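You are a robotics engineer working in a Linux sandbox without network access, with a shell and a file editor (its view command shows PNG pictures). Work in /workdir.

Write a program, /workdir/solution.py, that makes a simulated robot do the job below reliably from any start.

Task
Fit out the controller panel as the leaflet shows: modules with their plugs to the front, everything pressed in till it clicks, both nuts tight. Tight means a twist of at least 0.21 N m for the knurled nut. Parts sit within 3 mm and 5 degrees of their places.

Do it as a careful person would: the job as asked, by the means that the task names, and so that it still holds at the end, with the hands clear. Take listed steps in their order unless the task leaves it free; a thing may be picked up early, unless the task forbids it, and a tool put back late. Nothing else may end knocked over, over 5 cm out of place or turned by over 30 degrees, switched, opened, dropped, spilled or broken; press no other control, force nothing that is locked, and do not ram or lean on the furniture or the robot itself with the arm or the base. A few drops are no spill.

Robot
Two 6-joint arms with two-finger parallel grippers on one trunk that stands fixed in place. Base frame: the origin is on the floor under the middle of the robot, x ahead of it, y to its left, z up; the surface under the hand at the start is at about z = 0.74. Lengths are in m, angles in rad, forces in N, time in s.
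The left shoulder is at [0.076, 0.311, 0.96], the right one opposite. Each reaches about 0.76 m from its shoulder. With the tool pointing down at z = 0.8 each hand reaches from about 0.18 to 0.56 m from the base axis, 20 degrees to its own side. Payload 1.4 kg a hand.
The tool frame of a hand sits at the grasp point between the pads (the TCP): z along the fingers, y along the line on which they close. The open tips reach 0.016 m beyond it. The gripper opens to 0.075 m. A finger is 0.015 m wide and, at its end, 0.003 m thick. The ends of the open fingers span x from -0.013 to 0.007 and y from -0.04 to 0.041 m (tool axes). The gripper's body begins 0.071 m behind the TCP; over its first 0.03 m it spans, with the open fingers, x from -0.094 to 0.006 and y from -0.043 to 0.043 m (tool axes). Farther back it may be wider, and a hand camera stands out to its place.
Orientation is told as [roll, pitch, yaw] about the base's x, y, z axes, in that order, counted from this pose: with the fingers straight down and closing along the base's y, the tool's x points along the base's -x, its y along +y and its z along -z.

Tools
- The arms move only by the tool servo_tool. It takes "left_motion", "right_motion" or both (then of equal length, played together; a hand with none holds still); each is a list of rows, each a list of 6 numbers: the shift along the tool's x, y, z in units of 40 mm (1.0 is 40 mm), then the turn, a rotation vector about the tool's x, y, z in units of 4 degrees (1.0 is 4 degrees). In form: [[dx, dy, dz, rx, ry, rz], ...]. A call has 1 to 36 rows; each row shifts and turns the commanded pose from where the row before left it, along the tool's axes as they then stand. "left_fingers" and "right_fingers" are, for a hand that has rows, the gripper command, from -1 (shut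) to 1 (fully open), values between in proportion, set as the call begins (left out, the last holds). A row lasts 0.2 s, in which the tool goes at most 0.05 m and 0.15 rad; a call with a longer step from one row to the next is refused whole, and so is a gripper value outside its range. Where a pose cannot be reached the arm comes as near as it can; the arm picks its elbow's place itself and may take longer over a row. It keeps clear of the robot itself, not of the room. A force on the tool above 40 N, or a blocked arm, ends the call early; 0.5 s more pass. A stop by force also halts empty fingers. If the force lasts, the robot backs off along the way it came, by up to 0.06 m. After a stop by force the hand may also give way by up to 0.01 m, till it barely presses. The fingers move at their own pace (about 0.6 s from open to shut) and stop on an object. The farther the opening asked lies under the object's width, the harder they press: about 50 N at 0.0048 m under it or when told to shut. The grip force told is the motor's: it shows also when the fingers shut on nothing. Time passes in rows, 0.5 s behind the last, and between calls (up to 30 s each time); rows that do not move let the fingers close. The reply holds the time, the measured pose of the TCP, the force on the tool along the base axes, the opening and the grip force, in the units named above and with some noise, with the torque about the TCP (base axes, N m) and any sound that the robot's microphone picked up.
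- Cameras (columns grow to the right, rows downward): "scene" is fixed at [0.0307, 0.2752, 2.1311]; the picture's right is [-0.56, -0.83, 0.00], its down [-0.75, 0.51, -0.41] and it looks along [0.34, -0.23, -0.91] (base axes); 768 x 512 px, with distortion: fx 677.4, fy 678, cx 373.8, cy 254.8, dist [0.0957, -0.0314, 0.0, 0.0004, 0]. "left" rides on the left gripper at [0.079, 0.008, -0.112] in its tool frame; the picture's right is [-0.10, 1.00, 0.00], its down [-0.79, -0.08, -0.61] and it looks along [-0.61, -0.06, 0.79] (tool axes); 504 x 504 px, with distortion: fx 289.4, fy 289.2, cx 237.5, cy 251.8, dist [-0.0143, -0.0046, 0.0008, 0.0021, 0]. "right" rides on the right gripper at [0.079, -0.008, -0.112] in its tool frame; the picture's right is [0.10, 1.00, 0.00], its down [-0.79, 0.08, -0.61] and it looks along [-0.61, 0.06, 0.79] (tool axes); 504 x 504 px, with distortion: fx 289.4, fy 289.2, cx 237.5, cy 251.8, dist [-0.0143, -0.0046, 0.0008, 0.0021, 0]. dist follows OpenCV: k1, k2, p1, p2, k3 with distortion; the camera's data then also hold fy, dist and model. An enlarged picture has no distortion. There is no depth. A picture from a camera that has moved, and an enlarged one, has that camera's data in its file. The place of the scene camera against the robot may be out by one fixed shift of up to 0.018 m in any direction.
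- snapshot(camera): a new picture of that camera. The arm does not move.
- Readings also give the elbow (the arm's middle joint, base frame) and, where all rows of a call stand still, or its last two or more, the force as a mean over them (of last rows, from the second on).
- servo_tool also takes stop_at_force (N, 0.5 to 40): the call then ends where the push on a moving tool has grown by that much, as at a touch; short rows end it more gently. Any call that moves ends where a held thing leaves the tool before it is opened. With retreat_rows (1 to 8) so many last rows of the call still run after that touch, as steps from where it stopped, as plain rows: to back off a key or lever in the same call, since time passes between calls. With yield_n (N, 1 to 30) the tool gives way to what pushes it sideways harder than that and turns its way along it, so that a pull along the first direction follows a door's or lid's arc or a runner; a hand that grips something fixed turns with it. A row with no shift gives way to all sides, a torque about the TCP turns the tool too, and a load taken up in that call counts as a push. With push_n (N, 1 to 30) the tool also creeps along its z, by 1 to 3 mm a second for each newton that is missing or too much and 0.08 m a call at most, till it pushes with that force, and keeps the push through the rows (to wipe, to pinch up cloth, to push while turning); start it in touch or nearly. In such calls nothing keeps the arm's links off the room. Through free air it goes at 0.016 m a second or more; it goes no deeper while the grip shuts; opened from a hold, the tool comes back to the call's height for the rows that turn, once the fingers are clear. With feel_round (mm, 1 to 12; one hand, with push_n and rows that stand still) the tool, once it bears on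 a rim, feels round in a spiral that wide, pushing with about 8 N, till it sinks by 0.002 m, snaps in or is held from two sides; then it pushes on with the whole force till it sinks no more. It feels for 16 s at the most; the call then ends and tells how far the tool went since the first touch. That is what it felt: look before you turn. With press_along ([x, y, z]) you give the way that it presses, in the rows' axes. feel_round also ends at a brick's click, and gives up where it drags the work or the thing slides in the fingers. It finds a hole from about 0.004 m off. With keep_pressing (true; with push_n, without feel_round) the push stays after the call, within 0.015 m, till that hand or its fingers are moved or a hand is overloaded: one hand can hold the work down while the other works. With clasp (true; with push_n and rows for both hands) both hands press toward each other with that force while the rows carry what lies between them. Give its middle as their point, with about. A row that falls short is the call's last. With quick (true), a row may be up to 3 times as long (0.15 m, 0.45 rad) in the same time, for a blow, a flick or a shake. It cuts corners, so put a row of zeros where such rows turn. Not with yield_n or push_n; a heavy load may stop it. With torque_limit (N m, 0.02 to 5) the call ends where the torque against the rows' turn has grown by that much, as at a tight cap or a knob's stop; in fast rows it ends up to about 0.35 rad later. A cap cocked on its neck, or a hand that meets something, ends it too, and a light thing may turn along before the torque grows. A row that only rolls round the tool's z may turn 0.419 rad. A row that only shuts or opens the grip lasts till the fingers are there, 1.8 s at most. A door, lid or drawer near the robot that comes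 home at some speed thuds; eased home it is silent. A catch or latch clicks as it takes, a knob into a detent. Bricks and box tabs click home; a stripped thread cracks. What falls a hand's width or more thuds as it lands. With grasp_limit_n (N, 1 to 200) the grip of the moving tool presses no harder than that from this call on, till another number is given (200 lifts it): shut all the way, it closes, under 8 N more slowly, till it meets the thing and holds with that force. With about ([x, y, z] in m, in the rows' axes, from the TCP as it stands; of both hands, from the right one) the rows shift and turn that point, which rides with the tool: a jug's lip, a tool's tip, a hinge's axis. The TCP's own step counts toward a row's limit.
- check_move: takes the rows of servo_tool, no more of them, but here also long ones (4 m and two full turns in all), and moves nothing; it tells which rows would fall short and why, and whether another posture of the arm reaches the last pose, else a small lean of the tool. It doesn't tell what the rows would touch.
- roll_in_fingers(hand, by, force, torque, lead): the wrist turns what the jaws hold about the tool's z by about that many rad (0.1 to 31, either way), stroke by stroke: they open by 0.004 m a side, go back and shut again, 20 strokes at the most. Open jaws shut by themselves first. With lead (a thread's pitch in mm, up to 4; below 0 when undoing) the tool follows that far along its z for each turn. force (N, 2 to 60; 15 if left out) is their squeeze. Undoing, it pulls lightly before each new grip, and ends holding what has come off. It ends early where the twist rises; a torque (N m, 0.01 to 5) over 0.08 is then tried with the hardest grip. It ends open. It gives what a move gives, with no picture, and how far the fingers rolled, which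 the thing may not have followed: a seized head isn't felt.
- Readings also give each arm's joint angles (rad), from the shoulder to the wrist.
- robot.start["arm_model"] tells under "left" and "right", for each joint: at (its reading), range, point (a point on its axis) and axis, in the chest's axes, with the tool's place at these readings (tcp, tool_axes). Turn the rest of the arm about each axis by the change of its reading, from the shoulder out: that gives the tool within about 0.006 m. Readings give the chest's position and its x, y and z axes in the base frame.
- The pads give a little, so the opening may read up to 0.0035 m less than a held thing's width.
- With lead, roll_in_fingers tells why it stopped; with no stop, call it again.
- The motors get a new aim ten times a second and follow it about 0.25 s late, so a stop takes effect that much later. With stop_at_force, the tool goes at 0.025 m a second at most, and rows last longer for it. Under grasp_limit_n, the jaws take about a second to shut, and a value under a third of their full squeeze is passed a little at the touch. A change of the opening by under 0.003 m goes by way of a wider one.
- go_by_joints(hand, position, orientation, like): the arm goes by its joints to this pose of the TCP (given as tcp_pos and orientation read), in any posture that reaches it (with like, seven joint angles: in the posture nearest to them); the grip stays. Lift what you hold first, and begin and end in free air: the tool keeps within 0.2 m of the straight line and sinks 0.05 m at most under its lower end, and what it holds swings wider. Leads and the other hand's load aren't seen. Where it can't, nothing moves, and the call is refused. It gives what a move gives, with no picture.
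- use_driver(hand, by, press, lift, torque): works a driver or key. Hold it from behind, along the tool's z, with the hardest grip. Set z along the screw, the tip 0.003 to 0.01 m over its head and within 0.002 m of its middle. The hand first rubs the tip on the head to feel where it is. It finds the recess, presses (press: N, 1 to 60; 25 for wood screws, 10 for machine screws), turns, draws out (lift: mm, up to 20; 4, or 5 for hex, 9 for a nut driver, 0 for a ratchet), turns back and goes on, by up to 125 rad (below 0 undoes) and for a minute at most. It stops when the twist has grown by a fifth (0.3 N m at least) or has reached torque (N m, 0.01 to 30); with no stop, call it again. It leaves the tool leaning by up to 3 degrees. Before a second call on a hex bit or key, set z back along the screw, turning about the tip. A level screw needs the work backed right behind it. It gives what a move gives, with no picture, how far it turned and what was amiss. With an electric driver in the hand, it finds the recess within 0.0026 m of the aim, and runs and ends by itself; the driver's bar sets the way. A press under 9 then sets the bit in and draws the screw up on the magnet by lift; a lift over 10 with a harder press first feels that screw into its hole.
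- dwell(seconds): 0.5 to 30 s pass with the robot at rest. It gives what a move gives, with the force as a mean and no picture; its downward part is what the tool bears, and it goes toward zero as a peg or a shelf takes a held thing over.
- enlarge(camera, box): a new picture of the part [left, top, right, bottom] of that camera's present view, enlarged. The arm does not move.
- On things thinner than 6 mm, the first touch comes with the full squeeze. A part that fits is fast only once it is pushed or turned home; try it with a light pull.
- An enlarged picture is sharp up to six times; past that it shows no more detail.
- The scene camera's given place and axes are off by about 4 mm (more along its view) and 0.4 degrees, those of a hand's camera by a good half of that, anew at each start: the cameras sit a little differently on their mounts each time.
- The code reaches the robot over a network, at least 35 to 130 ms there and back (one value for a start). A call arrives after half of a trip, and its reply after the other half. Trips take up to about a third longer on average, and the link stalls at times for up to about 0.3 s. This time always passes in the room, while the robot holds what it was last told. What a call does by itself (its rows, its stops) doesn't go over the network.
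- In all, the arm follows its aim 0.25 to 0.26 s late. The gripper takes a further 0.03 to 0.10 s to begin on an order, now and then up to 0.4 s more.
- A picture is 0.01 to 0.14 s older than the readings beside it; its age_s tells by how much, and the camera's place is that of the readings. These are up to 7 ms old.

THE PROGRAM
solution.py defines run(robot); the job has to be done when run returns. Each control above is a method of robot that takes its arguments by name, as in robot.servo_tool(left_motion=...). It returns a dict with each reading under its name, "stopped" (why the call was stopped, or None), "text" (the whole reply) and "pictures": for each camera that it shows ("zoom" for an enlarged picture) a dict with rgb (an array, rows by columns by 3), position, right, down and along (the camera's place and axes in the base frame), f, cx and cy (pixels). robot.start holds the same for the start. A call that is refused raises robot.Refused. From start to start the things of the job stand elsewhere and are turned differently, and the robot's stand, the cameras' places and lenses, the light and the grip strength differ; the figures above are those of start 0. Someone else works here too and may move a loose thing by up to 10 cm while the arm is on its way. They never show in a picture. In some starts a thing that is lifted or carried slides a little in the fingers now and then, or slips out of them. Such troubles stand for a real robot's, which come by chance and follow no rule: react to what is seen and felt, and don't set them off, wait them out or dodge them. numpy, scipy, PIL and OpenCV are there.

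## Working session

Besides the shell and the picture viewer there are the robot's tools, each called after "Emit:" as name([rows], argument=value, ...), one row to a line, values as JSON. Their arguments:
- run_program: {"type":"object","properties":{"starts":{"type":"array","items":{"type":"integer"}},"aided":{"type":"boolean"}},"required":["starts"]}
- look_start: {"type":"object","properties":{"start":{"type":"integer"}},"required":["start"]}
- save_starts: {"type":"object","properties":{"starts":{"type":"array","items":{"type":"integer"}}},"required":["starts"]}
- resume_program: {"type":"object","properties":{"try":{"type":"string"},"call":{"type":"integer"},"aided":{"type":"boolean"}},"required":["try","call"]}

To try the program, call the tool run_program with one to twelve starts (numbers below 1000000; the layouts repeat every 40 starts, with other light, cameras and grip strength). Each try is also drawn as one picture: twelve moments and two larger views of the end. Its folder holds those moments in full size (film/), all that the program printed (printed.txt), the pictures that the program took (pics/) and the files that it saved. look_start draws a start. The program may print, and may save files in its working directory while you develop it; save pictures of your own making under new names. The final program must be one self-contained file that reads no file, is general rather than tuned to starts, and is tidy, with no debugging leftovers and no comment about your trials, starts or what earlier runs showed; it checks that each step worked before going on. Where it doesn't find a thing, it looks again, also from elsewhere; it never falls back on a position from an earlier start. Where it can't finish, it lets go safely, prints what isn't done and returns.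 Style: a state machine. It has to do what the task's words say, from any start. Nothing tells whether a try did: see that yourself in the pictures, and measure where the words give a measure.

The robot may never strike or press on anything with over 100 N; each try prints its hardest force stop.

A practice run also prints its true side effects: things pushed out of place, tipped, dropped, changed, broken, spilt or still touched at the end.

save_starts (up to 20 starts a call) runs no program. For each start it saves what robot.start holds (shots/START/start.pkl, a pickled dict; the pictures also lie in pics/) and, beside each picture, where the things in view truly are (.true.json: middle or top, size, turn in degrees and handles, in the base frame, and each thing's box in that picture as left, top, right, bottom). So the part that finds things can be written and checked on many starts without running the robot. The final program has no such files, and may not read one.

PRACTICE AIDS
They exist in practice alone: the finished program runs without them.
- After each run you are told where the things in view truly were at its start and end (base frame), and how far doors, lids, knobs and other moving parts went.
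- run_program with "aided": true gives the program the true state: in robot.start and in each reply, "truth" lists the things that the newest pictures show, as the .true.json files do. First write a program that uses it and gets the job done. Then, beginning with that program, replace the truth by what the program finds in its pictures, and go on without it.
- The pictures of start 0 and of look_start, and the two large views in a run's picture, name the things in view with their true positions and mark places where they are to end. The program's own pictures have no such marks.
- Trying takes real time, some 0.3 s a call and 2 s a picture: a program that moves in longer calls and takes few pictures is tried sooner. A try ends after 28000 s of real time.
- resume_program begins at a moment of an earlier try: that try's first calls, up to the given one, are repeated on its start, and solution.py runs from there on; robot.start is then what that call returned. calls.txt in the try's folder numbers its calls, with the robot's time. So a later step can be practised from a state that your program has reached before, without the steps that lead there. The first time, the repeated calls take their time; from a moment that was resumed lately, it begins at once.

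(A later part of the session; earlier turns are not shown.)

```bash
cd /workdir && cat src/h_job.py
```

```text
# ---------------------------------------------------------------- the job

FOUND = 0.56
CLICK_FORCES = (16, 20, 24)
TOP_GRIP = 6.5


class Job:
    """The state machine. Each state is a method that does one step, checks it and gives the next state."""

    def __init__(self, robot):
        self.robot = robot
        self.panel = Thing("panel", panel_shape())
        self.waiting = parts_list(self.panel)
        self.fixtures = [Thing("plug rack", rack_shape(192, 9)), Thing("fuse rack", rack_shape(114, 14)),
                         Thing("rest", rest_shape())]
        self.things = [self.panel] + self.fixtures + self.waiting
        self.hands = [Hand(robot, side, self.things) for side in HANDS]
        self.scene_fix = np.eye(4)
        self.ghosts = []
        self.failures = []
        self.tries = collections.Counter()
        self.part = self.hand = self.planner = self.move = self.origin = None
        self.descent = self.miss = self.strokes = self.heights = None

    def run(self):
        state = self.survey
        while state is not None:
            self.tries[state.__name__] += 1
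            if self.tries[state.__name__] > (80 if state in (self.land, self.adjust, self.push, self.screw) else 12):
                state = self.finish
            try:
                state = state()
            except (Trouble, self.robot.Refused) as trouble:
                print(f"{state.__name__}: {trouble}")
                state = None if state == self.finish else self.recover

    # ------------------------------------------------------------ looking

    def scene_view(self):
        """The scene camera's view of the work area, sharpened by enlarged pictures, with both arms out of the way."""
        for hand in self.hands:
            hand.park()
        whole = Picture(self.robot.snapshot(camera="scene")["pictures"]["scene"])
        pixels = whole.project([(x, y, TABLE_Z + 0.02) for x in (0.31, 0.83) for y in (-0.48, 0.48)])
        low, high = pixels.min(0).clip(0, whole.size), pixels.max(0).clip(0, whole.size)
        size = whole.size * whole.focal[0] * 0.75 * MM / np.linalg.norm(whole.eye - (0.57, 0, TABLE_Z))
        counts = np.ceil((high - low) / (0.9 * size)).astype(int)
        pictures = [whole]
        for corner in itertools.product(*map(np.linspace, low, high - size, counts)):
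            reply = self.robot.enlarge(camera="scene", box=[int(v) for v in np.r_[corner, corner + size]])
            pictures.append(Picture(reply["pictures"]["zoom"]))
        for picture in pictures:
            picture.pose = self.scene_fix @ picture.pose
        return Overview(pictures)

    def search_for(self, things, view, doubt, ghosts=()):
        """Searches a view for the things, the larger and the brighter ones first, and notes those that it shows."""
        order = ["module", "rack", "bar", "relay", "fuse", "plug", "nut", "rest"]
        old = {thing: thing.pose for thing in things}
        for thing in things:
            thing.pose = None
        for thing in sorted(things, key=lambda thing: (order.index(thing.name.split()[-1]), "white" not in thing.name)):
            fit = search(view, thing, [other for other in self.things if other.pose is not None] + list(ghosts))
            lenience = 0.04 * min(self.tries["find"], 3) * (old[thing] is None)
            if fit.score > (FOUND - lenience if thing.loose else 0.35):
                thing.lies(fit.pose, fit.doubt + doubt)
        for kind in (MODULE, PLUG):
            self.tell_grey_from_white([part for part in self.waiting if part in things and part.pose is not None
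                                       and part.kind is kind and part.colour in ("grey", "white")], view)
        for thing, pose in old.items():
            if thing.pose is None and pose is not None and not any(
                    other.pose is not None and other.loose and np.linalg.norm(other.pose[:3, 3] - pose[:3, 3]) < 15 * MM
                    for other in self.things):
                thing.pose = pose

    @staticmethod
    def tell_grey_from_white(pair, view):
        if len(pair) == 2:
            grey, white = (view.lightness(part.shape, part.pose) for part in pair)
            if grey > 1.1 * white > 20:
                pair[0].pose, pair[1].pose = pair[1].pose, pair[0].pose

    def search_by_hand(self, hand, point):
        """Looks down on a point of the table with a hand's camera and searches there for what is missing."""
        self.use(hand)
        picture = hand.look_at(np.asarray(point))
        hand.sight(self.panel, picture)
        picture.pose = hand.pose @ hand.mount
        missing = [thing for thing in self.things if thing.pose is None]
        self.search_for(missing, Overview([picture]), doubt_of((6, 6, 1), (0.5, 0.5, 2)))

    def use(self, hand):
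        self.hand = hand
        for other in self.hands:
            if other is not hand:
                other.park()

    def survey(self):
        """Finds the panel, and by it how the scene camera truly stands, and then all other things."""
        view = self.scene_view()
        fit = search(view, self.panel, [])
        if fit.score < 0.45:
            return self.survey_by_hand
        seen = fit_pose([view], self.panel.shape, fit.pose, doubt_of((10, 10, 12), (0.5, 0.5, 1)), (), (7, 4, 3, 3)).pose
        self.panel.lies(frame((*seen[:2, 3], TABLE_Z)) @ yawed(yaw_of(seen)), doubt_of(0.15, 0.07))
        self.scene_fix = self.panel.pose @ inv(seen)
        view.pose = self.scene_fix @ view.pose
        for things in (self.things[1:], [part for part in self.waiting if part.kind is BAR]):
            self.search_for(things, view, doubt_of((2.5, 2.5, 0.3), (0.3, 0.3, 2)))
        return self.calibrate

    def survey_by_hand(self):
        """Looks for the panel with the hands' cameras, where the scene camera doesn't show it."""
        for hand, y in itertools.product(self.hands, (0.05, 0.25)):
            self.use(hand)
            fit = search(Overview([hand.look_at(np.array([0.55, y * hand.way]))]), self.panel, [])
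            if fit.score > 0.4:
                self.panel.lies(frame((*fit.pose[:2, 3], TABLE_Z)) @ yawed(yaw_of(fit.pose)), doubt_of(0.15, 0.07))
                return self.calibrate
        return self.finish

    def calibrate(self):
        """Lets each hand learn how its camera sits and how far its arm is out, by looking at the panel."""
        for hand in self.hands:
            self.use(hand)
            hand.calibrate()
            seen = 0
            for x, y, z, lean in ((-105, 100, 190, 10), (-25, 30, 140, 35)):
                hand.travel(self.panel.pose @ shift(x, y * hand.way, z) @ leaning(0, lean * DEG), FULL_OPENING, 3)
                seen += hand.sight(self.panel, hand.picture())
            if not seen:
                return self.survey
        return self.tour

    def find(self):
        """Looks for all waiting parts anew with the scene camera."""
        self.search_for(list(self.waiting), self.scene_view(), doubt_of((3, 3, 0.3), (0.3, 0.3, 2)), self.ghosts)
        return self.tour

    def tour(self):
        """Goes over the table with the hands' cameras for as long as a part is missing."""
        spots = [(0.52, 0.32), (0.68, 0.3), (0.55, 0.03), (0.36, 0.12), (0.36, 0.42)]
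        aside = turned_about(UP, 2.4 * self.tries["tour"], np.array([0.03, 0, 0]))[:2]
        for (x, y), hand in itertools.product(spots, self.hands):
            if all(part.pose is not None for part in self.waiting):
                break
            self.search_by_hand(hand, (x, y * hand.way) + aside)
        return self.choose

    def look_around(self):
        """The part isn't where it was known to be: looks for it around there."""
        part = self.part
        ghost = Thing("ghost", part.shape, True).lies(part.pose)
        part.pose = None
        self.search_by_hand(self.hand, ghost.pose[:2, 3])
        if part.pose is not None:
            return self.choose
        self.ghosts = self.ghosts[-3:] + [ghost]
        return self.find

    # ------------------------------------------------------------ choosing

    def choose(self):
        """Takes up the next part in the leaflet's order; of two like parts, the one that is easier to get."""
        if not self.waiting:
            return self.finish
        self.part = part = self.waiting[0]
        twin = next((other for other in self.waiting[1:] if other.name == part.name and other.pose is not None), None)
        if twin is not None:
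            efforts = []
            for _ in range(2):
                efforts.append(self.effort(part))
                self.swap(part, twin)
            if efforts[1] < efforts[0] or part.pose is None:
                self.swap(part, twin)
        return self.find if part.pose is None else self.way_home() or self.plan

    def effort(self, part):
        if part.pose is not None and np.linalg.norm(part.pose[:2, 3] - part.goal[:2, 3]) < 10 * MM:
            return 0.0
        move = None if part.pose is None else self.plan_for(part).next_move()
        return np.inf if move is None else move.cost

    def way_home(self):
        """The state that brings the part home if it already stands in its place."""
        if self.part.started and self.tries["press"] < 6:
            return self.reach_nut if self.part.kind is NUT else self.press
        return None

    @staticmethod
    def swap(part, twin):
        part.pose, part.doubt, twin.pose, twin.doubt = twin.pose, twin.doubt, part.pose, part.doubt

    def plan_for(self, part, things=None):
        return Planner(self.hands, part, self.things if things is None else things, self.failures)

    def plan(self):
        """Finds a move for the part or, where loose parts are in the way, for one of these."""
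        self.planner = self.plan_for(self.part)
        if self.part is self.waiting[0]:
            self.move = self.planner.next_move()
        else:
            self.move = self.planner.to_stand(False) or self.planner.to_stand(True)
        if self.move is not None:
            self.use(self.move.hand)
            return self.approach
        move = self.plan_for(self.part, [thing for thing in self.things if not thing.loose]).next_move()
        if move is not None:
            poses = np.array([self.part.footing @ move.entry, move.target @ move.held])
            for other in self.waiting:
                if other is not self.part and not np.isfinite(
                        strain(move.hand, poses, [move.span + 8, move.width + 2], Terrain([other]))).all():
                    self.part = other
                    return self.plan
        return self.find

    # ------------------------------------------------------------ picking up

    def above(self, height):
        """The tool's pose for the planned grip, raised till the fingertips are so many mm over the part."""
        pose = self.part.footing @ self.move.entry
        top = apply(self.part.pose, self.part.shape.corners)[:, 2].max()
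        return raised(pose, top + height * MM - apply(pose, PAD * MM)[:, 2].min())

    def approach(self):
        """Goes over the part and makes sure that it is still there."""
        hand, part, move = self.hand, self.part, self.move
        openings = np.minimum(move.span + np.array([18, 13, 8]), FULL_OPENING)
        costs = strain(hand, np.array([part.footing @ move.entry] * 3), openings, self.planner.terrain)
        hand.travel(self.above(25), openings[np.argmin(costs + [0, 0.3, 1])])
        planned = part.pose
        if not hand.sight(part, hand.picture()):
            self.failures.append(move)
            return self.look_around
        moved = gap(planned, part.pose)
        still = np.linalg.norm(moved[:3]) < 8 * MM and np.linalg.norm(moved[3:]) < 10 * DEG
        return self.way_home() or (self.pick if still else self.plan)

    def pick(self):
        """Lowers the fingers around the part, shuts them and lifts it. For a flat one they bear on the table."""
        hand, part, move = self.hand, self.part, self.move
        self.failures.append(move)
        hand.sounds.clear()
        for height in (6, 3):
            hand.glide([self.above(height)], 0.5 if height > 3 else 0.2)
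            if not hand.sight(part, hand.close_up(part, part.pose)):
                return self.look_around
            aside = (inv(self.above(height)) @ hand.pose)[1, 3] / MM
            if abs(aside) < (hand.opening - move.span) / 2 - 2.5:
                break
        entry = part.footing @ move.entry
        hand.glide([entry], 0.2)
        short = gap(entry, hand.pose)[2]
        if short > 1.5 * MM:
            hand.glide([raised(entry, -0.5 * short)], 0.2)
        if gap(entry, hand.pose)[2] > 5 * MM:
            hand.lift(30)
            return self.plan
        if apply(entry, PAD * MM)[:, 2].min() < TABLE_Z + 4.5 * MM:
            hand.send(hand.aim + np.outer((0.5, 1), hand.bend(hand.q, -2.5 * UP, entry[:3, 3])))
        slide = (inv(hand.pose) @ entry)[:3, 3] * (1, 0, 1)
        hand.send(hand.aim, 0, still=3)
        if not move.width - 4.5 < hand.opening < move.width + 7:
            hand.grip(min(move.span + 12, FULL_OPENING))
            hand.lift(30)
            return self.look_around
        hand.load, hand.hold = part, frame(slide) @ inv(move.held)
        self.origin, part.pose = part.footing, None
        hand.lift(45, 0.5)
        picture = hand.close_up(part, hand.pose @ hand.hold)
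        if not hand.sight_load(picture, 3, 3):
            hand.sight_load(picture, 8, 15)
        return self.carry

    def carry(self):
        """Chooses where to take the part, as it now lies in the fingers."""
        self.move = self.planner.load_to_seat(self.hand)
        return self.set_down if self.move is None else self.hover

    def set_down(self):
        """Stands the part on the table, to be taken anew."""
        hand, part = self.hand, self.part
        move = self.planner.load_to_stand(hand)
        target = self.origin if move is None else move.target
        hand.travel(raised(target, 25 * MM) @ inv(hand.hold))
        hand.sight_load(hand.close_up(part, hand.pose @ hand.hold), 3, 4)
        hand.glide([raised(target, 14 * MM) @ inv(hand.hold)], 0.3)
        Descent(hand, target @ inv(hand.hold), target[:3, 3]).run(2.0)
        hand.relax()
        spot = (hand.pose @ hand.hold)[:3, 3]
        part.lies(frame((*spot[:2], target[2, 3]), target[:3, :3]), doubt_of((6, 6, 0.5), (0.7, 0.7, 4)))
        hand.release(8)
        hand.lift(30)
        return self.choose

    # ------------------------------------------------------------ fitting

    def over_seat(self, height):
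        """The part's pose so many mm above where it first touches the panel."""
        part, target = self.part, self.move.target
        return raised(target, part.goal[2, 3] + (part.kind.touch + height) * MM - target[2, 3])

    def hover(self):
        """Brings the part over its seat and measures both."""
        hand, part = self.hand, self.part
        point = self.over_seat(0)[:3, 3]
        hand.travel(self.over_seat(32) @ inv(hand.hold))
        picture, hold = hand.picture(), hand.hold
        seen = hand.sight_load(picture, 2, 2) or hand.sight_load(picture, 8, 15)
        if not (hand.sight(self.panel, picture, point) and seen):
            return self.back_off
        if np.linalg.norm(gap(hold, hand.hold)[3:]) > 6 * DEG:
            return self.carry
        hand.glide([self.over_seat(15) @ inv(hand.hold)], 0.3)
        picture = hand.close_up(part, hand.pose @ hand.hold, part.goal)
        hand.sight(self.panel, picture, point)
        hand.sight_load(picture, 1, 1)
        self.descent = Descent(hand, self.over_seat(0) @ inv(hand.hold), point)
        return self.land

    def sunk(self, miss):
        """How many mm the part is in at such a miss; for the bar, at its higher end."""
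        return -miss[2] / MM - BAR_HOLE * abs(miss[3]) * (self.part.kind is BAR)

    def land(self):
        """Lands the part lightly on its socket and looks whether it is in, or near enough to be pushed in."""
        kind, descent = self.part.kind, self.descent
        descent.run()
        pose = self.hand.load_in_place()
        if pose is None:
            return self.back_off
        self.miss = gap(self.over_seat(0), pose)
        if kind is NUT:
            return self.push if self.sunk(self.miss) > 2.5 else self.adjust
        aside = np.abs(self.miss[:2] - descent.spot).max() / MM + abs(self.miss[5]) * BAR_HOLE * (kind is BAR)
        return self.push if self.sunk(self.miss) > 1.5 or aside < 1.5 + 0.1 * descent.runs else self.adjust

    def adjust(self):
        if self.descent.runs >= (12 if self.part.kind is NUT else 8):
            return self.back_off
        self.descent.take_out(self.miss)
        return self.land

    def back_off(self):
        """Lifts the part off to begin again, every other time with a new grip."""
        self.hand.relax()
        self.hand.lift(25)
        return self.hover if self.tries["back_off"] % 2 else self.set_down

    def push(self):
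        """Pushes the part in, harder and with a wiggle if need be. One that came in aslant only goes partway."""
        hand, kind, descent = self.hand, self.part.kind, self.descent
        aslant = tilt_of(self.move.target) > 1 * DEG
        if kind is BAR:
            forces, depth, enough, least = (6, 7), kind.touch, 14, 9
        elif kind is NUT:
            forces, depth, enough, least = (5, 5), kind.touch - kind.catch, 7, 4.5
        elif aslant:
            forces, depth, enough, least = (7, 8), kind.touch - kind.catch, 3, 2.5
        else:
            forces, depth, enough, least = CLICK_FORCES, kind.touch, np.inf, min(3.5, kind.touch - kind.catch - 0.3)
        aside = self.miss[:2] - descent.spot
        sunk = self.sunk(self.miss)
        for i, force in enumerate(forces):
            if sunk > 1.5:
                step, steer = -UP * (depth - 2) * MM, (0, 0)
            else:
                step, steer = np.zeros(3), -2 * aside / max(np.linalg.norm(aside), 1 * MM)
            descent.press(force, step, steer, 1.5 * (i > 0), 0.15 * (i > 0 and kind is BAR))
            if hand.heard("snap"):
                return self.let_go
            pose = hand.load_in_place()
            sunk = sunk if pose is None else self.sunk(gap(self.over_seat(0), pose))
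            if sunk > enough or i > 0 and sunk < least:
                break
        if sunk < least:
            return self.adjust
        return self.regrip if aslant else self.let_go

    def regrip(self):
        """Takes the module that stands aslant in its bay by its very top, where the fingers clear its neighbour."""
        hand, part = self.hand, self.part
        hand.relax()
        part.lies(hand.pose @ hand.hold, doubt_of(2, 2))
        hand.release(5)
        for look in range(4):
            excess = (part.kind.height - TOP_GRIP) * MM - apply(inv(part.pose) @ hand.pose, PAD * MM)[:, 2].min()
            if look and abs(excess) < 1.2 * MM:
                break
            hand.glide([frame(part.pose[:3, 2] * excess) @ hand.pose], 0.2)
            picture = hand.close_up(part, part.pose)
            fit = hand.find(part, picture, part.pose, doubt_of(2, 2), hand.pose[:3, 3])
            part.pose = fit.pose if fit.score > SEEN else part.pose
        hand.send(hand.aim, 0, still=2)
        if abs(hand.opening - self.move.width + 1) > 3:
            hand.grip(self.move.width + 5)
            hand.lift(25)
            return self.check
        hand.load, hand.hold = part, inv(hand.pose) @ part.pose
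        picture = hand.close_up(part, part.pose, part.goal)
        hand.sight(self.panel, picture, part.goal[:3, 3])
        hand.sight_load(picture, 2, 2)
        self.move.target = part.goal
        self.miss = gap(self.over_seat(0), hand.pose @ hand.hold)
        self.descent = Descent(hand, self.over_seat(0) @ inv(hand.hold), self.over_seat(0)[:3, 3])
        return self.push

    def let_go(self):
        """Opens the fingers and lifts them off; beside a module's neighbour, no wider than need be."""
        hand, part = self.hand, self.part
        hand.relax()
        part.lies(hand.pose @ hand.hold, doubt_of(2, 2))
        if part.kind is MODULE:
            hand.release(3.5, -part.goal[:3, 1] * MM)
        else:
            hand.release(5)
        hand.lift(32)
        return self.reach_nut if part.kind is NUT else self.check

    def check(self):
        """Looks whether the part sits in its place, and whether it has clicked."""
        hand, part = self.hand, self.part
        seat = part.nearest_seat(part.pose)
        picture = hand.close_up(part, seat, raised(seat, 10 * MM))
        hand.sight(self.panel, picture, seat[:3, 3])
        clicked = hand.heard("snap")
        guess = seat if clicked or part.kind is BAR else between(seat, part.pose, 0.8)
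        fit = hand.find(part, picture, guess, doubt_of((1, 1, 3), 2), seat[:3, 3])
        if fit.score < SEEN:
            return self.fitted if clicked else self.look_around
        part.pose = fit.pose
        off = part.off_seat(fit.pose)
        if not part.started:
            return self.fitted if clicked and off[2] < 4.5 * MM else self.plan
        if clicked or off[2] < 1.5 * MM and (part.kind is BAR or self.tries["press"] >= 3):
            return self.fitted
        return self.way_home() or self.plan

    def press(self):
        """Presses a part home that stands in its place. The fingertips stand apart on it, so that it can't rock."""
        part = self.part
        length, width, _ = np.ptp(part.shape.solids[0][2], axis=0) / MM
        opening = max(width - 11, 0)
        spot = np.array([np.clip(70 * part.pose[2, 0], -length / 5, length / 5), 0, part.kind.height]) * MM
        top = apply(part.pose, spot)
        righting = (apply(part.nearest_seat(part.pose), spot) - top) * (1, 1, 0)
        tools = [leaning(yaw_of(self.panel.pose) + yaw * DEG, lean * DEG)
                 for yaw in range(-30, 31, 15) for lean in range(10, 61, 5)]
        poses = np.array([frame(top) @ shift(*-apply(tool, FINGER_TIP)) @ tool for tool in tools])
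        terrain = Terrain([thing for thing in self.things if thing is not part])
        costs = [strain(hand, raised(poses, 2 * MM), opening, terrain) + (hand is not self.hand)
                 + 3 * poses[:, 2, 2] + np.abs(poses[:, 0, 1]) for hand in self.hands]
        side, best = np.unravel_index(np.argmin(costs), np.shape(costs))
        hand = self.hands[side]
        self.use(hand)
        hand.travel(raised(poses[best], 16 * MM), opening)
        hand.sight(self.panel, hand.picture(), top)
        descent = Descent(hand, poses[best], top)
        hand.sounds.clear()
        descent.run()
        for i, force in enumerate((8, 8) if part.kind is BAR else CLICK_FORCES[:2]):
            if not hand.heard("snap"):
                descent.press(force, 0.6 * righting, wiggle=1.5 * i)
        hand.relax()
        hand.glide([raised(hand.pose, 20 * MM)], 0.4, 40)
        return self.check

    # ------------------------------------------------------------ the nuts

    def measure_nut(self):
        """How many mm the nut stands over its seat; None where it isn't seen on its stud."""
        hand, part = self.hand, self.part
        picture = hand.close_up(part, part.pose, part.goal)
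        hand.sight(self.panel, picture, part.pose[:3, 3])
        fit = hand.find(part, picture, part.pose, doubt_of((0.7, 0.7, 2.5), 1), part.pose[:3, 3])
        if fit.score < 0.8 * SEEN:
            return None
        part.pose = raised(part.goal, fit.pose[2, 3] - part.goal[2, 3])
        return (part.pose[2, 3] - part.goal[2, 3]) / MM

    def reach_nut(self):
        """Brings the open fingers around the nut on its stud."""
        part = self.part
        part.lies(raised(part.goal, np.clip(part.pose[2, 3] - part.goal[2, 3], 0, NUT.catch * MM)), doubt_of(2, 2))
        self.strokes = Strokes(self.hands, part, Terrain([thing for thing in self.things if thing is not part]))
        self.use(self.strokes.hand)
        self.hand.travel(self.strokes.start(NUT.catch + 22), Strokes.OPENING)
        height = self.measure_nut()
        if height is None:
            return self.look_around
        self.hand.glide([self.strokes.start(height + 6)], 0.3)
        self.hand.sight(self.panel, self.hand.close_up(part, part.pose), part.pose[:3, 3])
        self.hand.glide([self.strokes.start(height)], 0.2)
        self.heights = [height]
        return self.screw

    def screw(self):
        """Gives the nut a stroke and watches it sink."""
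        heights = self.heights
        self.strokes.line_up(heights[-1])
        self.strokes.turn(heights[-1])
        self.strokes.go_back(heights[-1])
        height = self.measure_nut()
        if height is None:
            self.hand.lift(30)
            return self.reach_nut
        heights.append(height)
        return self.tighten if len(heights) > 2 and heights[-3] - height < 0.4 and height < 1.5 else self.screw

    def tighten(self):
        """Twists the nut tight; screws on where it turns out not to be down yet."""
        height = self.heights[-1]
        self.strokes.line_up(height)
        if not self.strokes.tighten():
            self.strokes.go_back(height)
            return self.screw
        self.hand.grip(Strokes.OPENING)
        self.hand.lift(40)
        return self.fitted

    def fitted(self):
        """Counts the part as one with the panel from now on."""
        self.panel.shape = self.panel.shape.joined(self.part.shape, self.part.seat)
        self.waiting.remove(self.part)
        self.things.remove(self.part)
        self.tries.clear()
        self.failures.clear()
        return self.choose

    # ------------------------------------------------------------ trouble and the end

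    def recover(self):
        """After a move was cut short or the load was lost: backs off upward and carries on from there."""
        hand = self.hand
        if hand is None or self.panel.pose is None:
            return self.survey
        if hand.load and hand.heard("snap"):
            return self.let_go
        opening = None if hand.load else min(hand.opening + 8, FULL_OPENING)
        hand.send(hand.q + hand.lag[:, 0], opening, grasp_limit_n=200)
        hand.glide([hand.aloft(raised(hand.pose, 20 * MM))], 0.5)
        return self.carry if hand.load else self.choose

    def finish(self):
        """Tells what isn't done, puts down what a hand still holds and takes both hands away."""
        if self.waiting:
            print("Not done:", ", ".join(part.name for part in self.waiting))
        else:
            print("The panel is fitted out.")
        with contextlib.suppress(Trouble):
            if self.hand is not None and self.hand.load:
                self.set_down()
        for hand in self.hands:
            if hand.parked:
                continue
            hand.release(8)
            hand.park()


def run(robot):
    Job(robot).run()
```

```bash
cd /workdir && cat src/d_arm.py src/e_hand.py
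```

```text
# ---------------------------------------------------------------- the arms

JOINTS = [0, 1, 3, 4, 5, 6]
STIFFNESS = np.array([80.0, 80.0, 80.0, 10.0, 10.0, 10.0])
FULL_OPENING = 75.0


class Chain:
    """The kinematics of one arm, for one posture or for many at a time."""

    def __init__(self, model, chest):
        self.zero = np.array(model["at"])[JOINTS]
        self.low, self.high = np.array(model["range"])[JOINTS].T
        self.points = apply(chest, np.array(model["point"])[JOINTS])
        self.axes = unit(np.array(model["axis"])[JOINTS] @ chest[:3, :3].T)
        self.tool = chest @ frame(model["tcp"], Rotation.from_matrix(np.transpose(model["tool_axes"])).as_matrix())
        self.centre = self.points[5] + self.axes[5] * ((self.points[4] - self.points[5]) @ self.axes[5])
        self.straight = self.zero[2] - angle_about(self.axes[1], *np.diff(self.points[1:4], axis=0))
        self.twists = np.zeros((6, 4, 4))
        self.twists[:, :3, :3] = np.cross(np.eye(3), self.axes[:, None, :])
        self.twists[:, :3, 3] = np.cross(self.points, self.axes)

    def forward(self, q):
        """The tool's pose, a point on each joint's axis, and these axes."""
        angles = (q - self.zero)[..., None, None]
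        steps = np.eye(4) + np.sin(angles) * self.twists + (1 - np.cos(angles)) * (self.twists @ self.twists)
        T = np.broadcast_to(np.eye(4), steps.shape[:-3] + (4, 4))
        points, axes = [], []
        for i in range(6):
            points.append(T[..., :3, :3] @ self.points[i] + T[..., :3, 3])
            axes.append(T[..., :3, :3] @ self.axes[i])
            T = T @ steps[..., i, :, :]
        return T @ self.tool, np.stack(points, -2), np.stack(axes, -2)

    def pose(self, q):
        return self.forward(q)[0]

    def jacobian(self, q, point):
        _, points, axes = self.forward(q)
        return np.c_[np.cross(axes, point - points), axes].T

    def inverse(self, goals):
        """The postures with the elbow up that reach the goals, or that stretch toward them."""
        base, shoulder, elbow, wrist = self.points[:4]
        upright, across, _, _, hinge, spindle = self.axes
        moved = goals @ inv(self.tool)
        R = moved[..., :3, :3]
        centre = R @ self.centre + moved[..., :3, 3] - base
        swing = angle_about(upright, self.centre - base, centre)
        pointing = turned_about(upright, -swing, R @ spindle)
        side = np.sign(np.cross(hinge, spindle) @ across)
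        nod = side * (np.arcsin(np.clip(pointing @ across, -1, 1)) - np.arcsin(spindle @ across))
        pitch = angle_about(across, turned_about(hinge, nod, spindle), pointing)
        level = (turned_about(upright, swing, across)[..., None, :] @ R)[..., 0, :]
        roll = angle_about(spindle, level, turned_about(hinge, -nod, across))
        reach = (turned_about(upright, -swing, centre) + base - shoulder
                 - turned_about(across, pitch, self.centre - wrist))
        upper, lower = elbow - shoulder, wrist - elbow
        cosine = (((reach * reach).sum(-1) - upper @ upper - lower @ lower)
                  / (2 * np.linalg.norm(upper) * np.linalg.norm(lower)))
        fold = np.arccos(np.clip(cosine, -1, 1)) - angle_about(across, upper, lower)
        lift = angle_about(across, upper + turned_about(across, fold, lower), reach)
        middle = (self.low + self.high) / 2
        return middle + wrapped(self.zero + np.stack([swing, lift, fold, pitch - lift - fold, nod, roll], -1) - middle)

    def slack(self, q):
        """How far (rad) a posture is from the joints' ends and from a straight elbow."""
        return np.minimum(np.minimum(q - self.low, self.high - q).min(-1), (q[..., 2] - self.straight - 0.2) / 2)

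    def levers(self, q):
        """How hard the arm's weight bears on each joint, in rough measure."""
        _, points, axes = self.forward(q)
        masses = np.stack([points[..., 2, :], points[..., 3, :], self.pose(q)[..., :3, 3]], -2)
        weights = np.array([[0, 0, 0], [1, 1.6, 0.5], [0, 1.6, 0.5], [0, 0, 2], [0, 0, 2], [0, 0, 2]])
        arms = masses[..., None, :, :] - points[..., :, None, :]
        return (np.cross(axes[..., :, None, :], arms)[..., 2] * weights).sum(-1)


class Arm:
    """Drives one arm through its soft, sticky joints and tracks how far it truly lies from its readings."""

    def __init__(self, robot, side):
        self.robot, self.side = robot, side
        start = robot.start
        self.chain = Chain(start["arm_model"][side], frame(start["chest position"]))
        self.q = self.chain.zero
        self.sense = np.zeros(6)
        self.sounds = []
        self.take(start)
        self.aim = self.q.copy()
        self.adrift = False
        # For each joint: how far it rests from its aim, and how far it trails that aim when it moves.
        self.lag = np.c_[np.zeros(6), [5, 14, 10, 9, 7, 6]] * 1e-3
        self.lag_doubt = np.array([np.diag([8e-3, 0.4 * width]) ** 2 for width in self.lag[:, 1]])
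        # The errors of the readings: each joint's offset, play and sag, then a shift of the whole arm.
        self.errors = np.zeros(21)
        self.doubt = np.diag(np.r_[[20, 25, 25, 50, 50, 50], [4, 1.5, 1.5, 2, 3, 3], [0, 15, 15, 30, 20, 0],
                                   [12, 12, 4]] * 1e-3) ** 2

    def take(self, reply):
        """Notes the readings of a reply."""
        self.reply = reply
        self.stop = reply.get("stopped") or ("out of reach" if "out of reach" in reply.get("text", "") else "")
        self.sounds.append(str(reply.get("heard")))
        turned = Rotation.from_euler("xyz", self.reading("orientation")).as_matrix()
        q = self.chain.inverse(frame(self.reading("tcp_pos"), turned @ TOOL_DOWN))
        self.sense = np.clip(self.sense + (q - self.q) / 2.5e-3, -1, 1)
        self.q = q

    def reading(self, name):
        return np.array(self.reply[f"{self.side}_{name}"], float)

    def heard(self, sound):
        return any(sound in sounds for sounds in self.sounds)

    @property
    def opening(self):
        return float(self.reading("opening")) / MM

    def offsets(self, q, sense):
        offset, play, sag = self.errors[:18].reshape(3, 6)
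        return offset + play * sense + sag * self.chain.levers(q)

    def pose_at(self, q, sense):
        return frame(self.errors[18:]) @ self.chain.pose(q + self.offsets(q, sense))

    @property
    def pose(self):
        """Where the tool truly is."""
        return self.pose_at(self.q, self.sense)

    def solve(self, goals, sense=0.0):
        """The readings at which the tool would truly be at the goals, or as near as the joints allow."""
        true = self.chain.inverse(frame(-self.errors[18:]) @ goals)
        true[..., 2] = np.maximum(true[..., 2], self.chain.straight + 0.15)
        q = true - self.offsets(true - self.offsets(true, sense), sense)
        return np.clip(q, self.chain.low + 0.02, self.chain.high - 0.02)

    def slack(self, goals):
        """How easily the tool gets to the goals; below 0 where it doesn't."""
        return self.chain.slack(self.chain.inverse(frame(-self.errors[18:]) @ goals))

    def sensitivity(self, point):
        """How the errors move what the hand carries at this point."""
        jacobian = self.chain.jacobian(self.q + self.offsets(self.q, self.sense), point - self.errors[18:])
        return np.hstack([jacobian, jacobian * self.sense, jacobian * self.chain.levers(self.q), np.eye(6, 3)])

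    def doubt_at(self, point):
        slopes = self.sensitivity(point)
        return slopes @ self.doubt @ slopes.T

    def correct(self, thing, fit, point):
        """Shares the gap between where a thing was expected and where it was seen between arm and thing."""
        seen = inv(self.pose) @ fit.pose
        own = apply(inv(thing.pose), point)
        slopes = self.sensitivity(point)
        before = slopes @ self.doubt @ slopes.T + thing.doubt
        gain = self.doubt @ slopes.T @ np.linalg.inv(before)
        left = thing.doubt @ np.linalg.inv(before)
        miss = gap_at(thing.pose, fit.pose, point)
        thing.pose = nudged(thing.pose, left @ miss, point) if thing.loose else thing.pose
        for _ in range(3):
            now = self.pose @ seen
            self.errors -= gain @ np.r_[apply(now, own) - apply(thing.pose, own), gap(thing.pose, now)[3:]]
        self.doubt = self.doubt - gain @ (before - fit.doubt) @ gain.T
        if thing.loose:
            thing.pose = self.pose @ seen
            thing.doubt = thing.doubt - left @ (before - fit.doubt) @ left.T

    def bend(self, q, force, point, torque=(0, 0, 0)):
        """How far the aim must lie beyond a posture for the tool to push with this force at a point."""
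        return self.chain.jacobian(q, point).T @ np.r_[force, torque] / STIFFNESS

    def aims_for(self, postures):
        """Aims that lead the joints through the postures, each ahead by its joint's friction."""
        rest, width = self.lag.T
        lead = np.clip((self.aim - self.q - rest) / width, -1, 1)
        aims, last = [], self.q
        for q in postures:
            lead = np.clip(lead + (q - last) / 3e-3, -1, 1)
            aims.append(q + rest + width * lead)
            last = q
        return np.array(aims)

    def send(self, aims, opening=None, still=0, **options):
        """Plays the aims, one a row, in as few calls as may be."""
        rows, at = [], self.chain.pose(self.aim)
        for goal in self.chain.pose(np.reshape(aims, (-1, 6))):
            step = gap(at, goal)
            pieces = 1 + int(max(np.linalg.norm(step[:3]) / 0.048, np.linalg.norm(step[3:]) / 0.145))
            for piece in [between(at, goal, (i + 1) / pieces) for i in range(pieces)]:
                local = inv(at) @ piece
                rows.append(np.r_[local[:3, 3] / 0.04, turn_of(local[:3, :3]) / (4 * DEG)].tolist())
                at = piece
        rows += [[0.0] * 6] * still
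        if opening is not None:
            options[f"{self.side}_fingers"] = float(np.clip(2 * opening / FULL_OPENING - 1, -1, 1))
        before = self.q
        for first in range(0, len(rows), 36):
            self.take(self.robot.servo_tool(**{f"{self.side}_motion": rows[first:first + 36]}, **options))
            if self.stop:
                break
        self.aim = self.q.copy() if self.stop else np.reshape(aims, (-1, 6))[-1]
        self.adrift |= bool(self.stop)
        travel = np.abs(self.q - before).sum()
        self.doubt[:6, :6] += np.diag([1, 1, 1, 2, 2, 2]) ** 2 * (0.6e-3 ** 2 + 2e-3 ** 2 * travel)
        self.doubt[18:, 18:] += np.eye(3) * (0.1e-3 ** 2 + 0.6e-3 ** 2 * travel)
        self.lag_doubt[:, 0, 0] += 0.5e-3 ** 2 + 4e-3 ** 2 * travel

    def glide(self, poses, speed=1.0, opening=None, still=0):
        """Moves through free air along the poses, easing in and out, and learns how the joints trail."""
        poses = [self.pose] + list(poses)
        fine = [self.pose]
        for a, b in zip(poses, poses[1:]):
            step = gap(a, b)
            pieces = 1 + int(max(np.linalg.norm(step[:3]) / 0.02, np.linalg.norm(step[3:]) / 0.1))
            fine += [between(a, b, (i + 1) / pieces) for i in range(pieces)]
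        path = self.solve(np.array(fine), self.sense)
        heading = np.clip(self.sense + (path[-1] - path[max(-3, -len(path))]) / 2.5e-3, -1, 1)
        path += np.linspace(0, self.offsets(self.q, self.sense) - self.offsets(self.q, heading), len(path))
        steps = np.array([gap(a, b) for a, b in zip(fine, fine[1:])])
        effort = np.maximum(np.linalg.norm(steps[:, :3], axis=1) / 0.04, np.linalg.norm(steps[:, 3:], axis=1) / 0.12)
        marks = np.r_[0, np.cumsum(effort + 1e-9)]
        count = int(np.ceil(marks[-1] / speed + 2 * min(1.0, 4 * marks[-1]) + 0.5))
        pace = np.minimum(np.minimum(np.arange(count) + 0.7, count - 0.6 - np.arange(count)), 2.0)
        at = np.cumsum(pace) / pace.sum() * marks[-1]
        postures = np.transpose([np.interp(at, marks, joint) for joint in path.T])
        tail = postures[-1] - np.vstack([self.q, postures])[max(-4, -count - 1)]
        self.send(self.aims_for(postures), opening, still)
        if self.adrift or np.abs(self.aim - self.q - self.lag[:, 0]).max() > 0.07:
            self.anchor()
        else:
            self.learn_lag(tail)

    def anchor(self):
        """A stop leaves the robot's aim a little off the readings: sets it to a known one again."""
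        pose = self.chain.pose(self.aim)
        orientation = Rotation.from_matrix(pose[:3, :3] @ TOOL_DOWN).as_euler("xyz")
        with contextlib.suppress(self.robot.Refused):
            self.take(self.robot.go_by_joints(hand=self.side, position=pose[:3, 3].tolist(),
                                              orientation=orientation.tolist(),
                                              like=np.insert(self.aim, 2, 0).tolist()))
            self.adrift = bool(self.stop)

    def learn_lag(self, tail):
        for joint in np.flatnonzero(np.abs(tail) > 6e-3):
            row = np.array([1.0, np.sign(tail[joint])])
            doubt = self.lag_doubt[joint]
            gain = doubt @ row / (row @ doubt @ row + 2.5e-3 ** 2)
            self.lag[joint] += gain * np.clip(self.aim[joint] - self.q[joint] - row @ self.lag[joint], -0.02, 0.02)
            self.lag[joint, 1] = max(self.lag[joint, 1], 2e-3)
            self.lag_doubt[joint] = doubt - np.outer(gain, row @ doubt)


# ---------------------------------------------------------------- the hands

CLEAR_Z = TABLE_Z + 0.125
SEEN = 0.55


class Trouble(Exception):
    """A move was cut short, or the load was lost."""


class Blocked(Trouble):
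    """The tool fell too far behind its aim."""


class Hand(Arm):
    """An arm with its gripper and its camera, among the things on the table."""

    def __init__(self, robot, side, things):
        super().__init__(robot, side)
        self.things = things
        self.way = 1 if side == "left" else -1
        self.lens = Picture(robot.start["pictures"][side])
        self.mount = inv(self.chain.pose(self.q)) @ self.lens.pose
        self.load = self.hold = None
        self.parked = False

    # ------------------------------------------------------------ seeing

    def picture(self, points=None, margin=22):
        """A picture from the hand's camera: the whole view, or enlarged around the points."""
        if points is None:
            return Picture(self.robot.snapshot(camera=self.side)["pictures"][self.side], self.pose @ self.mount)
        self.lens.pose = self.pose @ self.mount
        pixels = self.lens.project(points)
        low, high = pixels.min(0) - margin, pixels.max(0) + margin
        side = np.clip((high - low).max(), 110, self.lens.size.min())
        corner = np.clip((low + high - side) / 2, 0, self.lens.size - side)
        reply = self.robot.enlarge(camera=self.side, box=[int(v) for v in np.r_[corner, corner + side]])
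        return Picture(reply["pictures"]["zoom"], self.pose @ self.mount, np.sqrt(self.lens.size.min() / side))

    def close_up(self, part, *poses):
        return self.picture(np.vstack([apply(pose, part.shape.corners) for pose in poses]), 40)

    def calibrate(self):
        """Finds how the camera truly sits on the hand from its view of the fingers."""
        doubt = doubt_of(2.5, 0.25)
        for opening in (FULL_OPENING, 30):
            self.grip(opening)
            edges = finger_edges(self.opening * MM)
            picture = self.picture(apply(self.pose, edges.table[:, :3]), 10)
            picture.pose = self.mount
            fit = find_pose([picture], edges, np.eye(4), doubt, picture.eye, good=1)
            if fit.score > SEEN:
                self.mount, doubt = inv(fit.pose) @ self.mount, fit.doubt + doubt_of(0.2, 0.02)

    def in_front(self, thing, error):
        """What may hide a part of the thing from the camera, to which the table seems moved by an error."""
        pose = self.pose
        others = [(gripper_shape(round(self.opening), False), pose, 0.6 * MM)]
        for other in self.things:
            if other is self.load and other is not thing:
                others.append((other.shape, pose @ self.hold, 0.8 * MM))
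            elif other is not thing and other.pose is not None:
                others.append((other.shape, error @ other.pose, min(3 * MM, np.sqrt(other.doubt[0, 0])) - 0.2 * MM))
        return others

    def find(self, thing, picture, guess, doubt, point, error=np.eye(4)):
        picture.pose = self.pose @ self.mount
        return find_pose([picture], thing.shape, guess, doubt, point, self.in_front(thing, error))

    def sight(self, thing, picture, point=None):
        """Looks for a thing near its known pose and learns from it where the thing and the hand are."""
        point = thing.pose[:3, 3] if point is None else point
        doubt = self.doubt_at(point) + thing.doubt
        fit = self.find(thing, picture, thing.pose, doubt, point)
        if fit.score < SEEN and not thing.loose:
            fit = self.find(thing, picture, thing.pose, 6 * doubt, point)
        if fit.score < SEEN:
            return False
        miss = gap_at(thing.pose, fit.pose, point)
        surprise = miss @ np.linalg.solve(doubt + fit.doubt, miss) / 25
        if surprise > 1 and thing.loose:
            thing.doubt = thing.doubt + np.outer(miss, miss)
        elif surprise > 1:
            self.doubt[:6, :6] += np.diag([2e-3, 3e-3, 3e-3, 9e-3, 6e-3, 6e-3]) ** 2 * min(surprise, 6)
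        self.correct(thing, fit, point)
        return True

    def sight_load(self, picture, slide, twist, error=np.eye(4), least=SEEN):
        """Finds how the load lies in the fingers, where it may have slid by so many mm and degrees.
        Where the opening is no wider than the load, its sides lie flat on the pads."""
        body = self.load.shape.solids[0][2]
        axis = self.hold[:3, np.abs(self.hold[1, :3]).argmax()]
        flat = nudged(self.hold, np.r_[0, 0, 0, turn_between(axis * np.sign(axis[1]), np.eye(3)[1])], np.zeros(3))
        sides = apply(flat, body)[:, 1]
        pose = self.pose
        if self.opening < np.ptp(sides) / MM + 0.3:
            hold = frame((0, -sides.mean(), 0)) @ flat
            doubt = doubt_of((slide, 0.6, slide), (0.7, twist, 0.7), pose[:3, :3])
        else:
            hold, doubt = self.hold, doubt_of((slide, 1.5, slide), 2 * twist, pose[:3, :3])
        fit = self.find(self.load, picture, pose @ hold, doubt, pose[:3, 3], error)
        if fit.score > least:
            self.hold = inv(pose) @ fit.pose
        return fit.score > least

    def load_in_place(self):
        """Where the load is against the panel, from one close picture; None if the picture doesn't show it."""
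        part, panel = self.load, self.load.panel
        picture = self.close_up(part, self.pose @ self.hold, part.goal)
        fit = self.find(panel, picture, panel.pose, doubt_of(2, 0.6), part.goal[:3, 3])
        if fit.score < SEEN:
            return None
        error = fit.pose @ inv(panel.pose)
        if not self.sight_load(picture, 1, 1, error):
            self.sight_load(picture, 5, 8, error, 0.72)
        return inv(error) @ self.pose @ self.hold

    # ------------------------------------------------------------ moving

    def send(self, aims, opening=None, still=0, **options):
        self.parked = False
        super().send(aims, opening, still, **options)
        if self.load and ("left the tool" in self.stop or self.opening < 4):
            self.load = None
            raise Trouble("the part slipped out of the fingers")
        if self.stop:
            raise (Blocked if "blocked" in self.stop else Trouble)(self.stop)

    def grip(self, opening, **options):
        self.send(self.aim, opening, still=1, **options)

    def lift(self, height, speed=0.4):
        self.glide([raised(self.pose, height * MM)], speed)

    def aloft(self, pose):
        """The pose, raised as far as needed for the gripper and its load to pass over all parts."""
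        lowest = apply(pose, gripper_shape(round(self.opening)).corners)[:, 2].min()
        if self.load:
            lowest = min(lowest, apply(pose @ self.hold, self.load.shape.corners)[:, 2].min())
        return raised(pose, max(0.0, CLEAR_Z - lowest))

    def travel(self, goal, opening=None, still=2):
        """Goes up, across and down to the goal."""
        first, last = self.aloft(self.pose), self.aloft(goal)
        ends = self.solve(np.array([first, last]))
        across = [self.aloft(self.pose_at(q, self.sense)) for q in np.linspace(*ends, 7)[1:-1]]
        self.glide([first] + across + [last, goal], opening=opening, still=still)

    def park(self):
        if not self.parked:
            self.travel(frame((0.2, 0.42 * self.way, 0.9)) @ leaning(0.9 * self.way, -10 * DEG), still=0)
            self.parked = True

    def look_at(self, point):
        """Goes to where the camera looks down on a point of the table; gives its picture."""
        outward = point[:2] - self.chain.points[0, :2]
        poses = np.array([frame((*(point[:2] - back * unit(outward)), height))
                          @ leaning(np.arctan2(outward[1], outward[0]), np.arctan2(back + 0.05, 0.33) - 32 * DEG)
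                          for back, height in ((0.04, 0.92), (0.12, 0.92), (0.2, 0.91), (0.28, 0.9), (0.36, 0.89))])
        self.travel(poses[np.argmax(np.minimum(self.slack(poses), 0.15))], FULL_OPENING, still=3)
        return self.picture()

    def relax(self):
        """Takes the push off, so that nothing jumps when the fingers open."""
        rest = self.q + self.lag[:, 0]
        self.send([(self.aim + rest) / 2, rest])

    def release(self, margin, step=(0, 0, 0)):
        """Opens the fingers by so many mm, while the tool gives way by a step."""
        self.load = None
        posture = self.q + np.linalg.solve(self.chain.jacobian(self.q, self.pose[:3, 3]), np.r_[step, 0, 0, 0])
        self.send(self.aims_for([posture]) if np.any(step) else self.aim, self.opening + margin, still=1)


class Descent:
    """A short way straight down onto a pose of the tool. It is run again and again in the same manner,
    so that the joints' friction errs alike each time and the miss that was seen can be taken out."""

    SPOTS = np.mgrid[-16:17, -16:17].transpose(1, 2, 0) * 0.25 * MM

    def __init__(self, hand, goal, point):
        self.hand, self.point = hand, point
        self.path = hand.solve(np.array([raised(goal, height * MM) for height in (14, 10, 6, 2, -2)]))
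        self.jacobian = hand.chain.jacobian(self.path[-1], point)
        travel = self.path[-1] - self.path[0]
        leftward = self.jacobian[:2].T @ [np.sin(self.path[-1, 0]), np.cos(self.path[-1, 0])]
        way = np.sign(np.where(np.abs(travel) > 6e-3, travel, leftward + travel))
        rest, width = hand.lag.T
        self.lead = rest + width * way
        self.swing = way * (2 * width + np.where(np.abs(travel) > 6e-3, 0, 8e-3))
        self.runs = 0
        # For each spot near the goal, the odds that the hole is truly there; and the spot to try next.
        self.odds = np.exp(-(self.SPOTS ** 2 / (1.3 * MM, 0.9 * MM) / (2.6 * MM, 1.8 * MM)).sum(-1))
        self.spot = np.zeros(2)

    def pushing(self, force, torque=(0, 0, 0), step=(0, 0, 0)):
        """The aim at which the tool, moved on by a step, pushes with this force."""
        return (self.path[-1] + self.lead + np.linalg.solve(self.jacobian, np.r_[step, 0, 0, 0])
                + self.hand.bend(self.path[-1], force, self.point, torque))

    def run(self, force=3.0):
        hand, top = self.hand, self.path[0] + self.lead
        rising = [hand.q + hand.lag[:, 0], (hand.q + self.path[0]) / 2 + self.lead - 0.7 * self.swing]
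        hand.send(rising[self.runs == 0:] + [top - self.swing, top - self.swing, top - self.swing / 3]
                  + list(self.path + self.lead) + [self.pushing(-share * force * UP) for share in (0.5, 1)])
        self.runs += 1

    def take_out(self, miss):
        """Notes that the part didn't go in at this miss, and aims the next run at the likeliest spot."""
        self.odds *= 1 - 0.9 * np.exp(-(np.linalg.norm(self.SPOTS - miss[:2], axis=-1) / MM) ** 4)
        self.spot = self.SPOTS.reshape(-1, 2)[ndimage.gaussian_filter(self.odds, 2.5).argmax()]
        error = np.r_[miss[:2] - self.spot, 0, miss[3:]]
        self.lead = self.lead - np.linalg.solve(self.jacobian, error) * (0.9 if self.runs < 2 else 0.7)

    def press(self, force, step, steer=(0, 0), wiggle=0.0, twist=0.0):
        """Pushes down with a force that swells and ebbs again, while the tool moves on by a step.
        It steers and wiggles sideways by so many newtons, and twists to and fro by so many newton metres."""
        swell = np.r_[0, 0.25, 0.5, 0.75, 0.95, [1, 0.92] * (4 if wiggle else 1), 1]
        aims = []
        for i, (grown, share) in enumerate(zip(swell, np.linspace(0, 1, len(swell)))):
            sway = wiggle * (share < 1) * np.array([np.sin(1.25 * i), 0.7 * np.sin(0.75 * i)])
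            aims.append(self.pushing((*(np.multiply(steer, 1 - share) + sway), -4 - (force - 4) * grown),
                                     UP * twist * np.sin(0.9 * i) * (share < 1), np.multiply(step, min(1, i / 3))))
        aims += [self.pushing(-ebb * UP, step=step) for ebb in np.linspace(force, 3, 4)[1:]]
        with contextlib.suppress(Blocked):
            self.hand.send(aims)


class Strokes:
    """Turns a nut by swinging the leaning gripper clockwise about its stud, over the widest free arc."""

    OPENING = 48
    TORQUE = 0.6

    def __init__(self, hands, nut, terrain):
        self.axis = nut.goal[:3, 3]
        arcs = []
        for hand, lean in itertools.product(hands, range(15, 46, 5)):
            tool = leaning(0, lean * DEG)
            x, _, z = apply(tool, PAD).T
            grip = shift(-x[np.abs(z - z.min() - 7) < 5].mean(), 0, 3.5 - z.min()) @ tool
            poses = np.array([nut.goal @ yawed(heading * DEG) @ grip for heading in np.arange(120, -121, -7.5)])
            free = np.isfinite(strain(hand, poses, self.OPENING, terrain)) & (hand.slack(raised(poses, 9 * MM)) > 0.14)
            runs = ndimage.label(free)[0]
            arc = poses[free & (runs == np.bincount(runs[free], minlength=1).argmax())]
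            spare = max(0, len(arc) - 21) // 2
            arcs.append((len(arc) - 2 * spare - lean / 4, hand, arc[spare:len(arc) - spare]))
        _, self.hand, self.arc = max(arcs, key=lambda entry: entry[0])
        self.lead = np.zeros(6)

    def start(self, height):
        return raised(self.arc[0], height * MM)

    def line_up(self, height):
        """Brings the open fingers to the start of the arc, unless they are there."""
        if np.linalg.norm(gap(self.hand.pose, self.start(height))[:3]) > 4.5 * MM:
            self.hand.glide([self.start(height)], 0.2)

    def turn(self, height):
        """One stroke on the nut at so many mm over its seat, with a grip that slips once the nut is down."""
        hand = self.hand
        postures = hand.solve(raised(self.arc[1:], height * MM))
        aims = hand.aims_for(postures) + [hand.bend(q, -1.5 * UP, self.axis) for q in postures]
        hand.send([hand.aim, *aims], 0, grasp_limit_n=12)

    def go_back(self, height):
        """Opens the fingers and swings them back to the start of the arc."""
        hand = self.hand
        done = 1 + int(np.argmin([np.linalg.norm(gap(pose, hand.pose)[3:]) for pose in self.arc]))
        back = [*raised(self.arc[:done][::-1], (height + 3) * MM), self.start(height + 1.5), self.start(height)]
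        postures = hand.solve(np.array(back))
        aims = hand.aims_for(postures) + np.linspace(0, 1, len(back))[:, None] * self.lead
        hand.send([hand.aim, *aims], self.OPENING, grasp_limit_n=200)
        self.lead = np.clip(self.lead + 0.6 * np.clip(postures[-1] - hand.q, -0.01, 0.01), -0.02, 0.02)

    def tighten(self):
        """Twists the nut with a firm grip and a set torque; tells whether it has come to stand against that."""
        hand = self.hand
        hand.send(hand.aim, 0, still=3)
        if hand.opening < 22:
            return False
        first, standing = hand.pose, 0
        while standing < 2 and gap(first, hand.pose)[5] > -45 * DEG:
            rest, width = hand.lag.T
            rates = np.linalg.solve(hand.chain.jacobian(hand.q, self.axis), np.r_[0, 0, 0, -UP])
            twist = hand.bend(hand.q, (0, 0, 0), self.axis, -self.TORQUE * UP)
            before = hand.pose
            hand.send([hand.q + rest + width * np.clip(rates / 0.15, -1, 1) + twist] * 2)
            standing = standing + 1 if gap(before, hand.pose)[5] > -1.0 * DEG else 0
        hand.relax()
        return standing == 2 and hand.opening > 22
```

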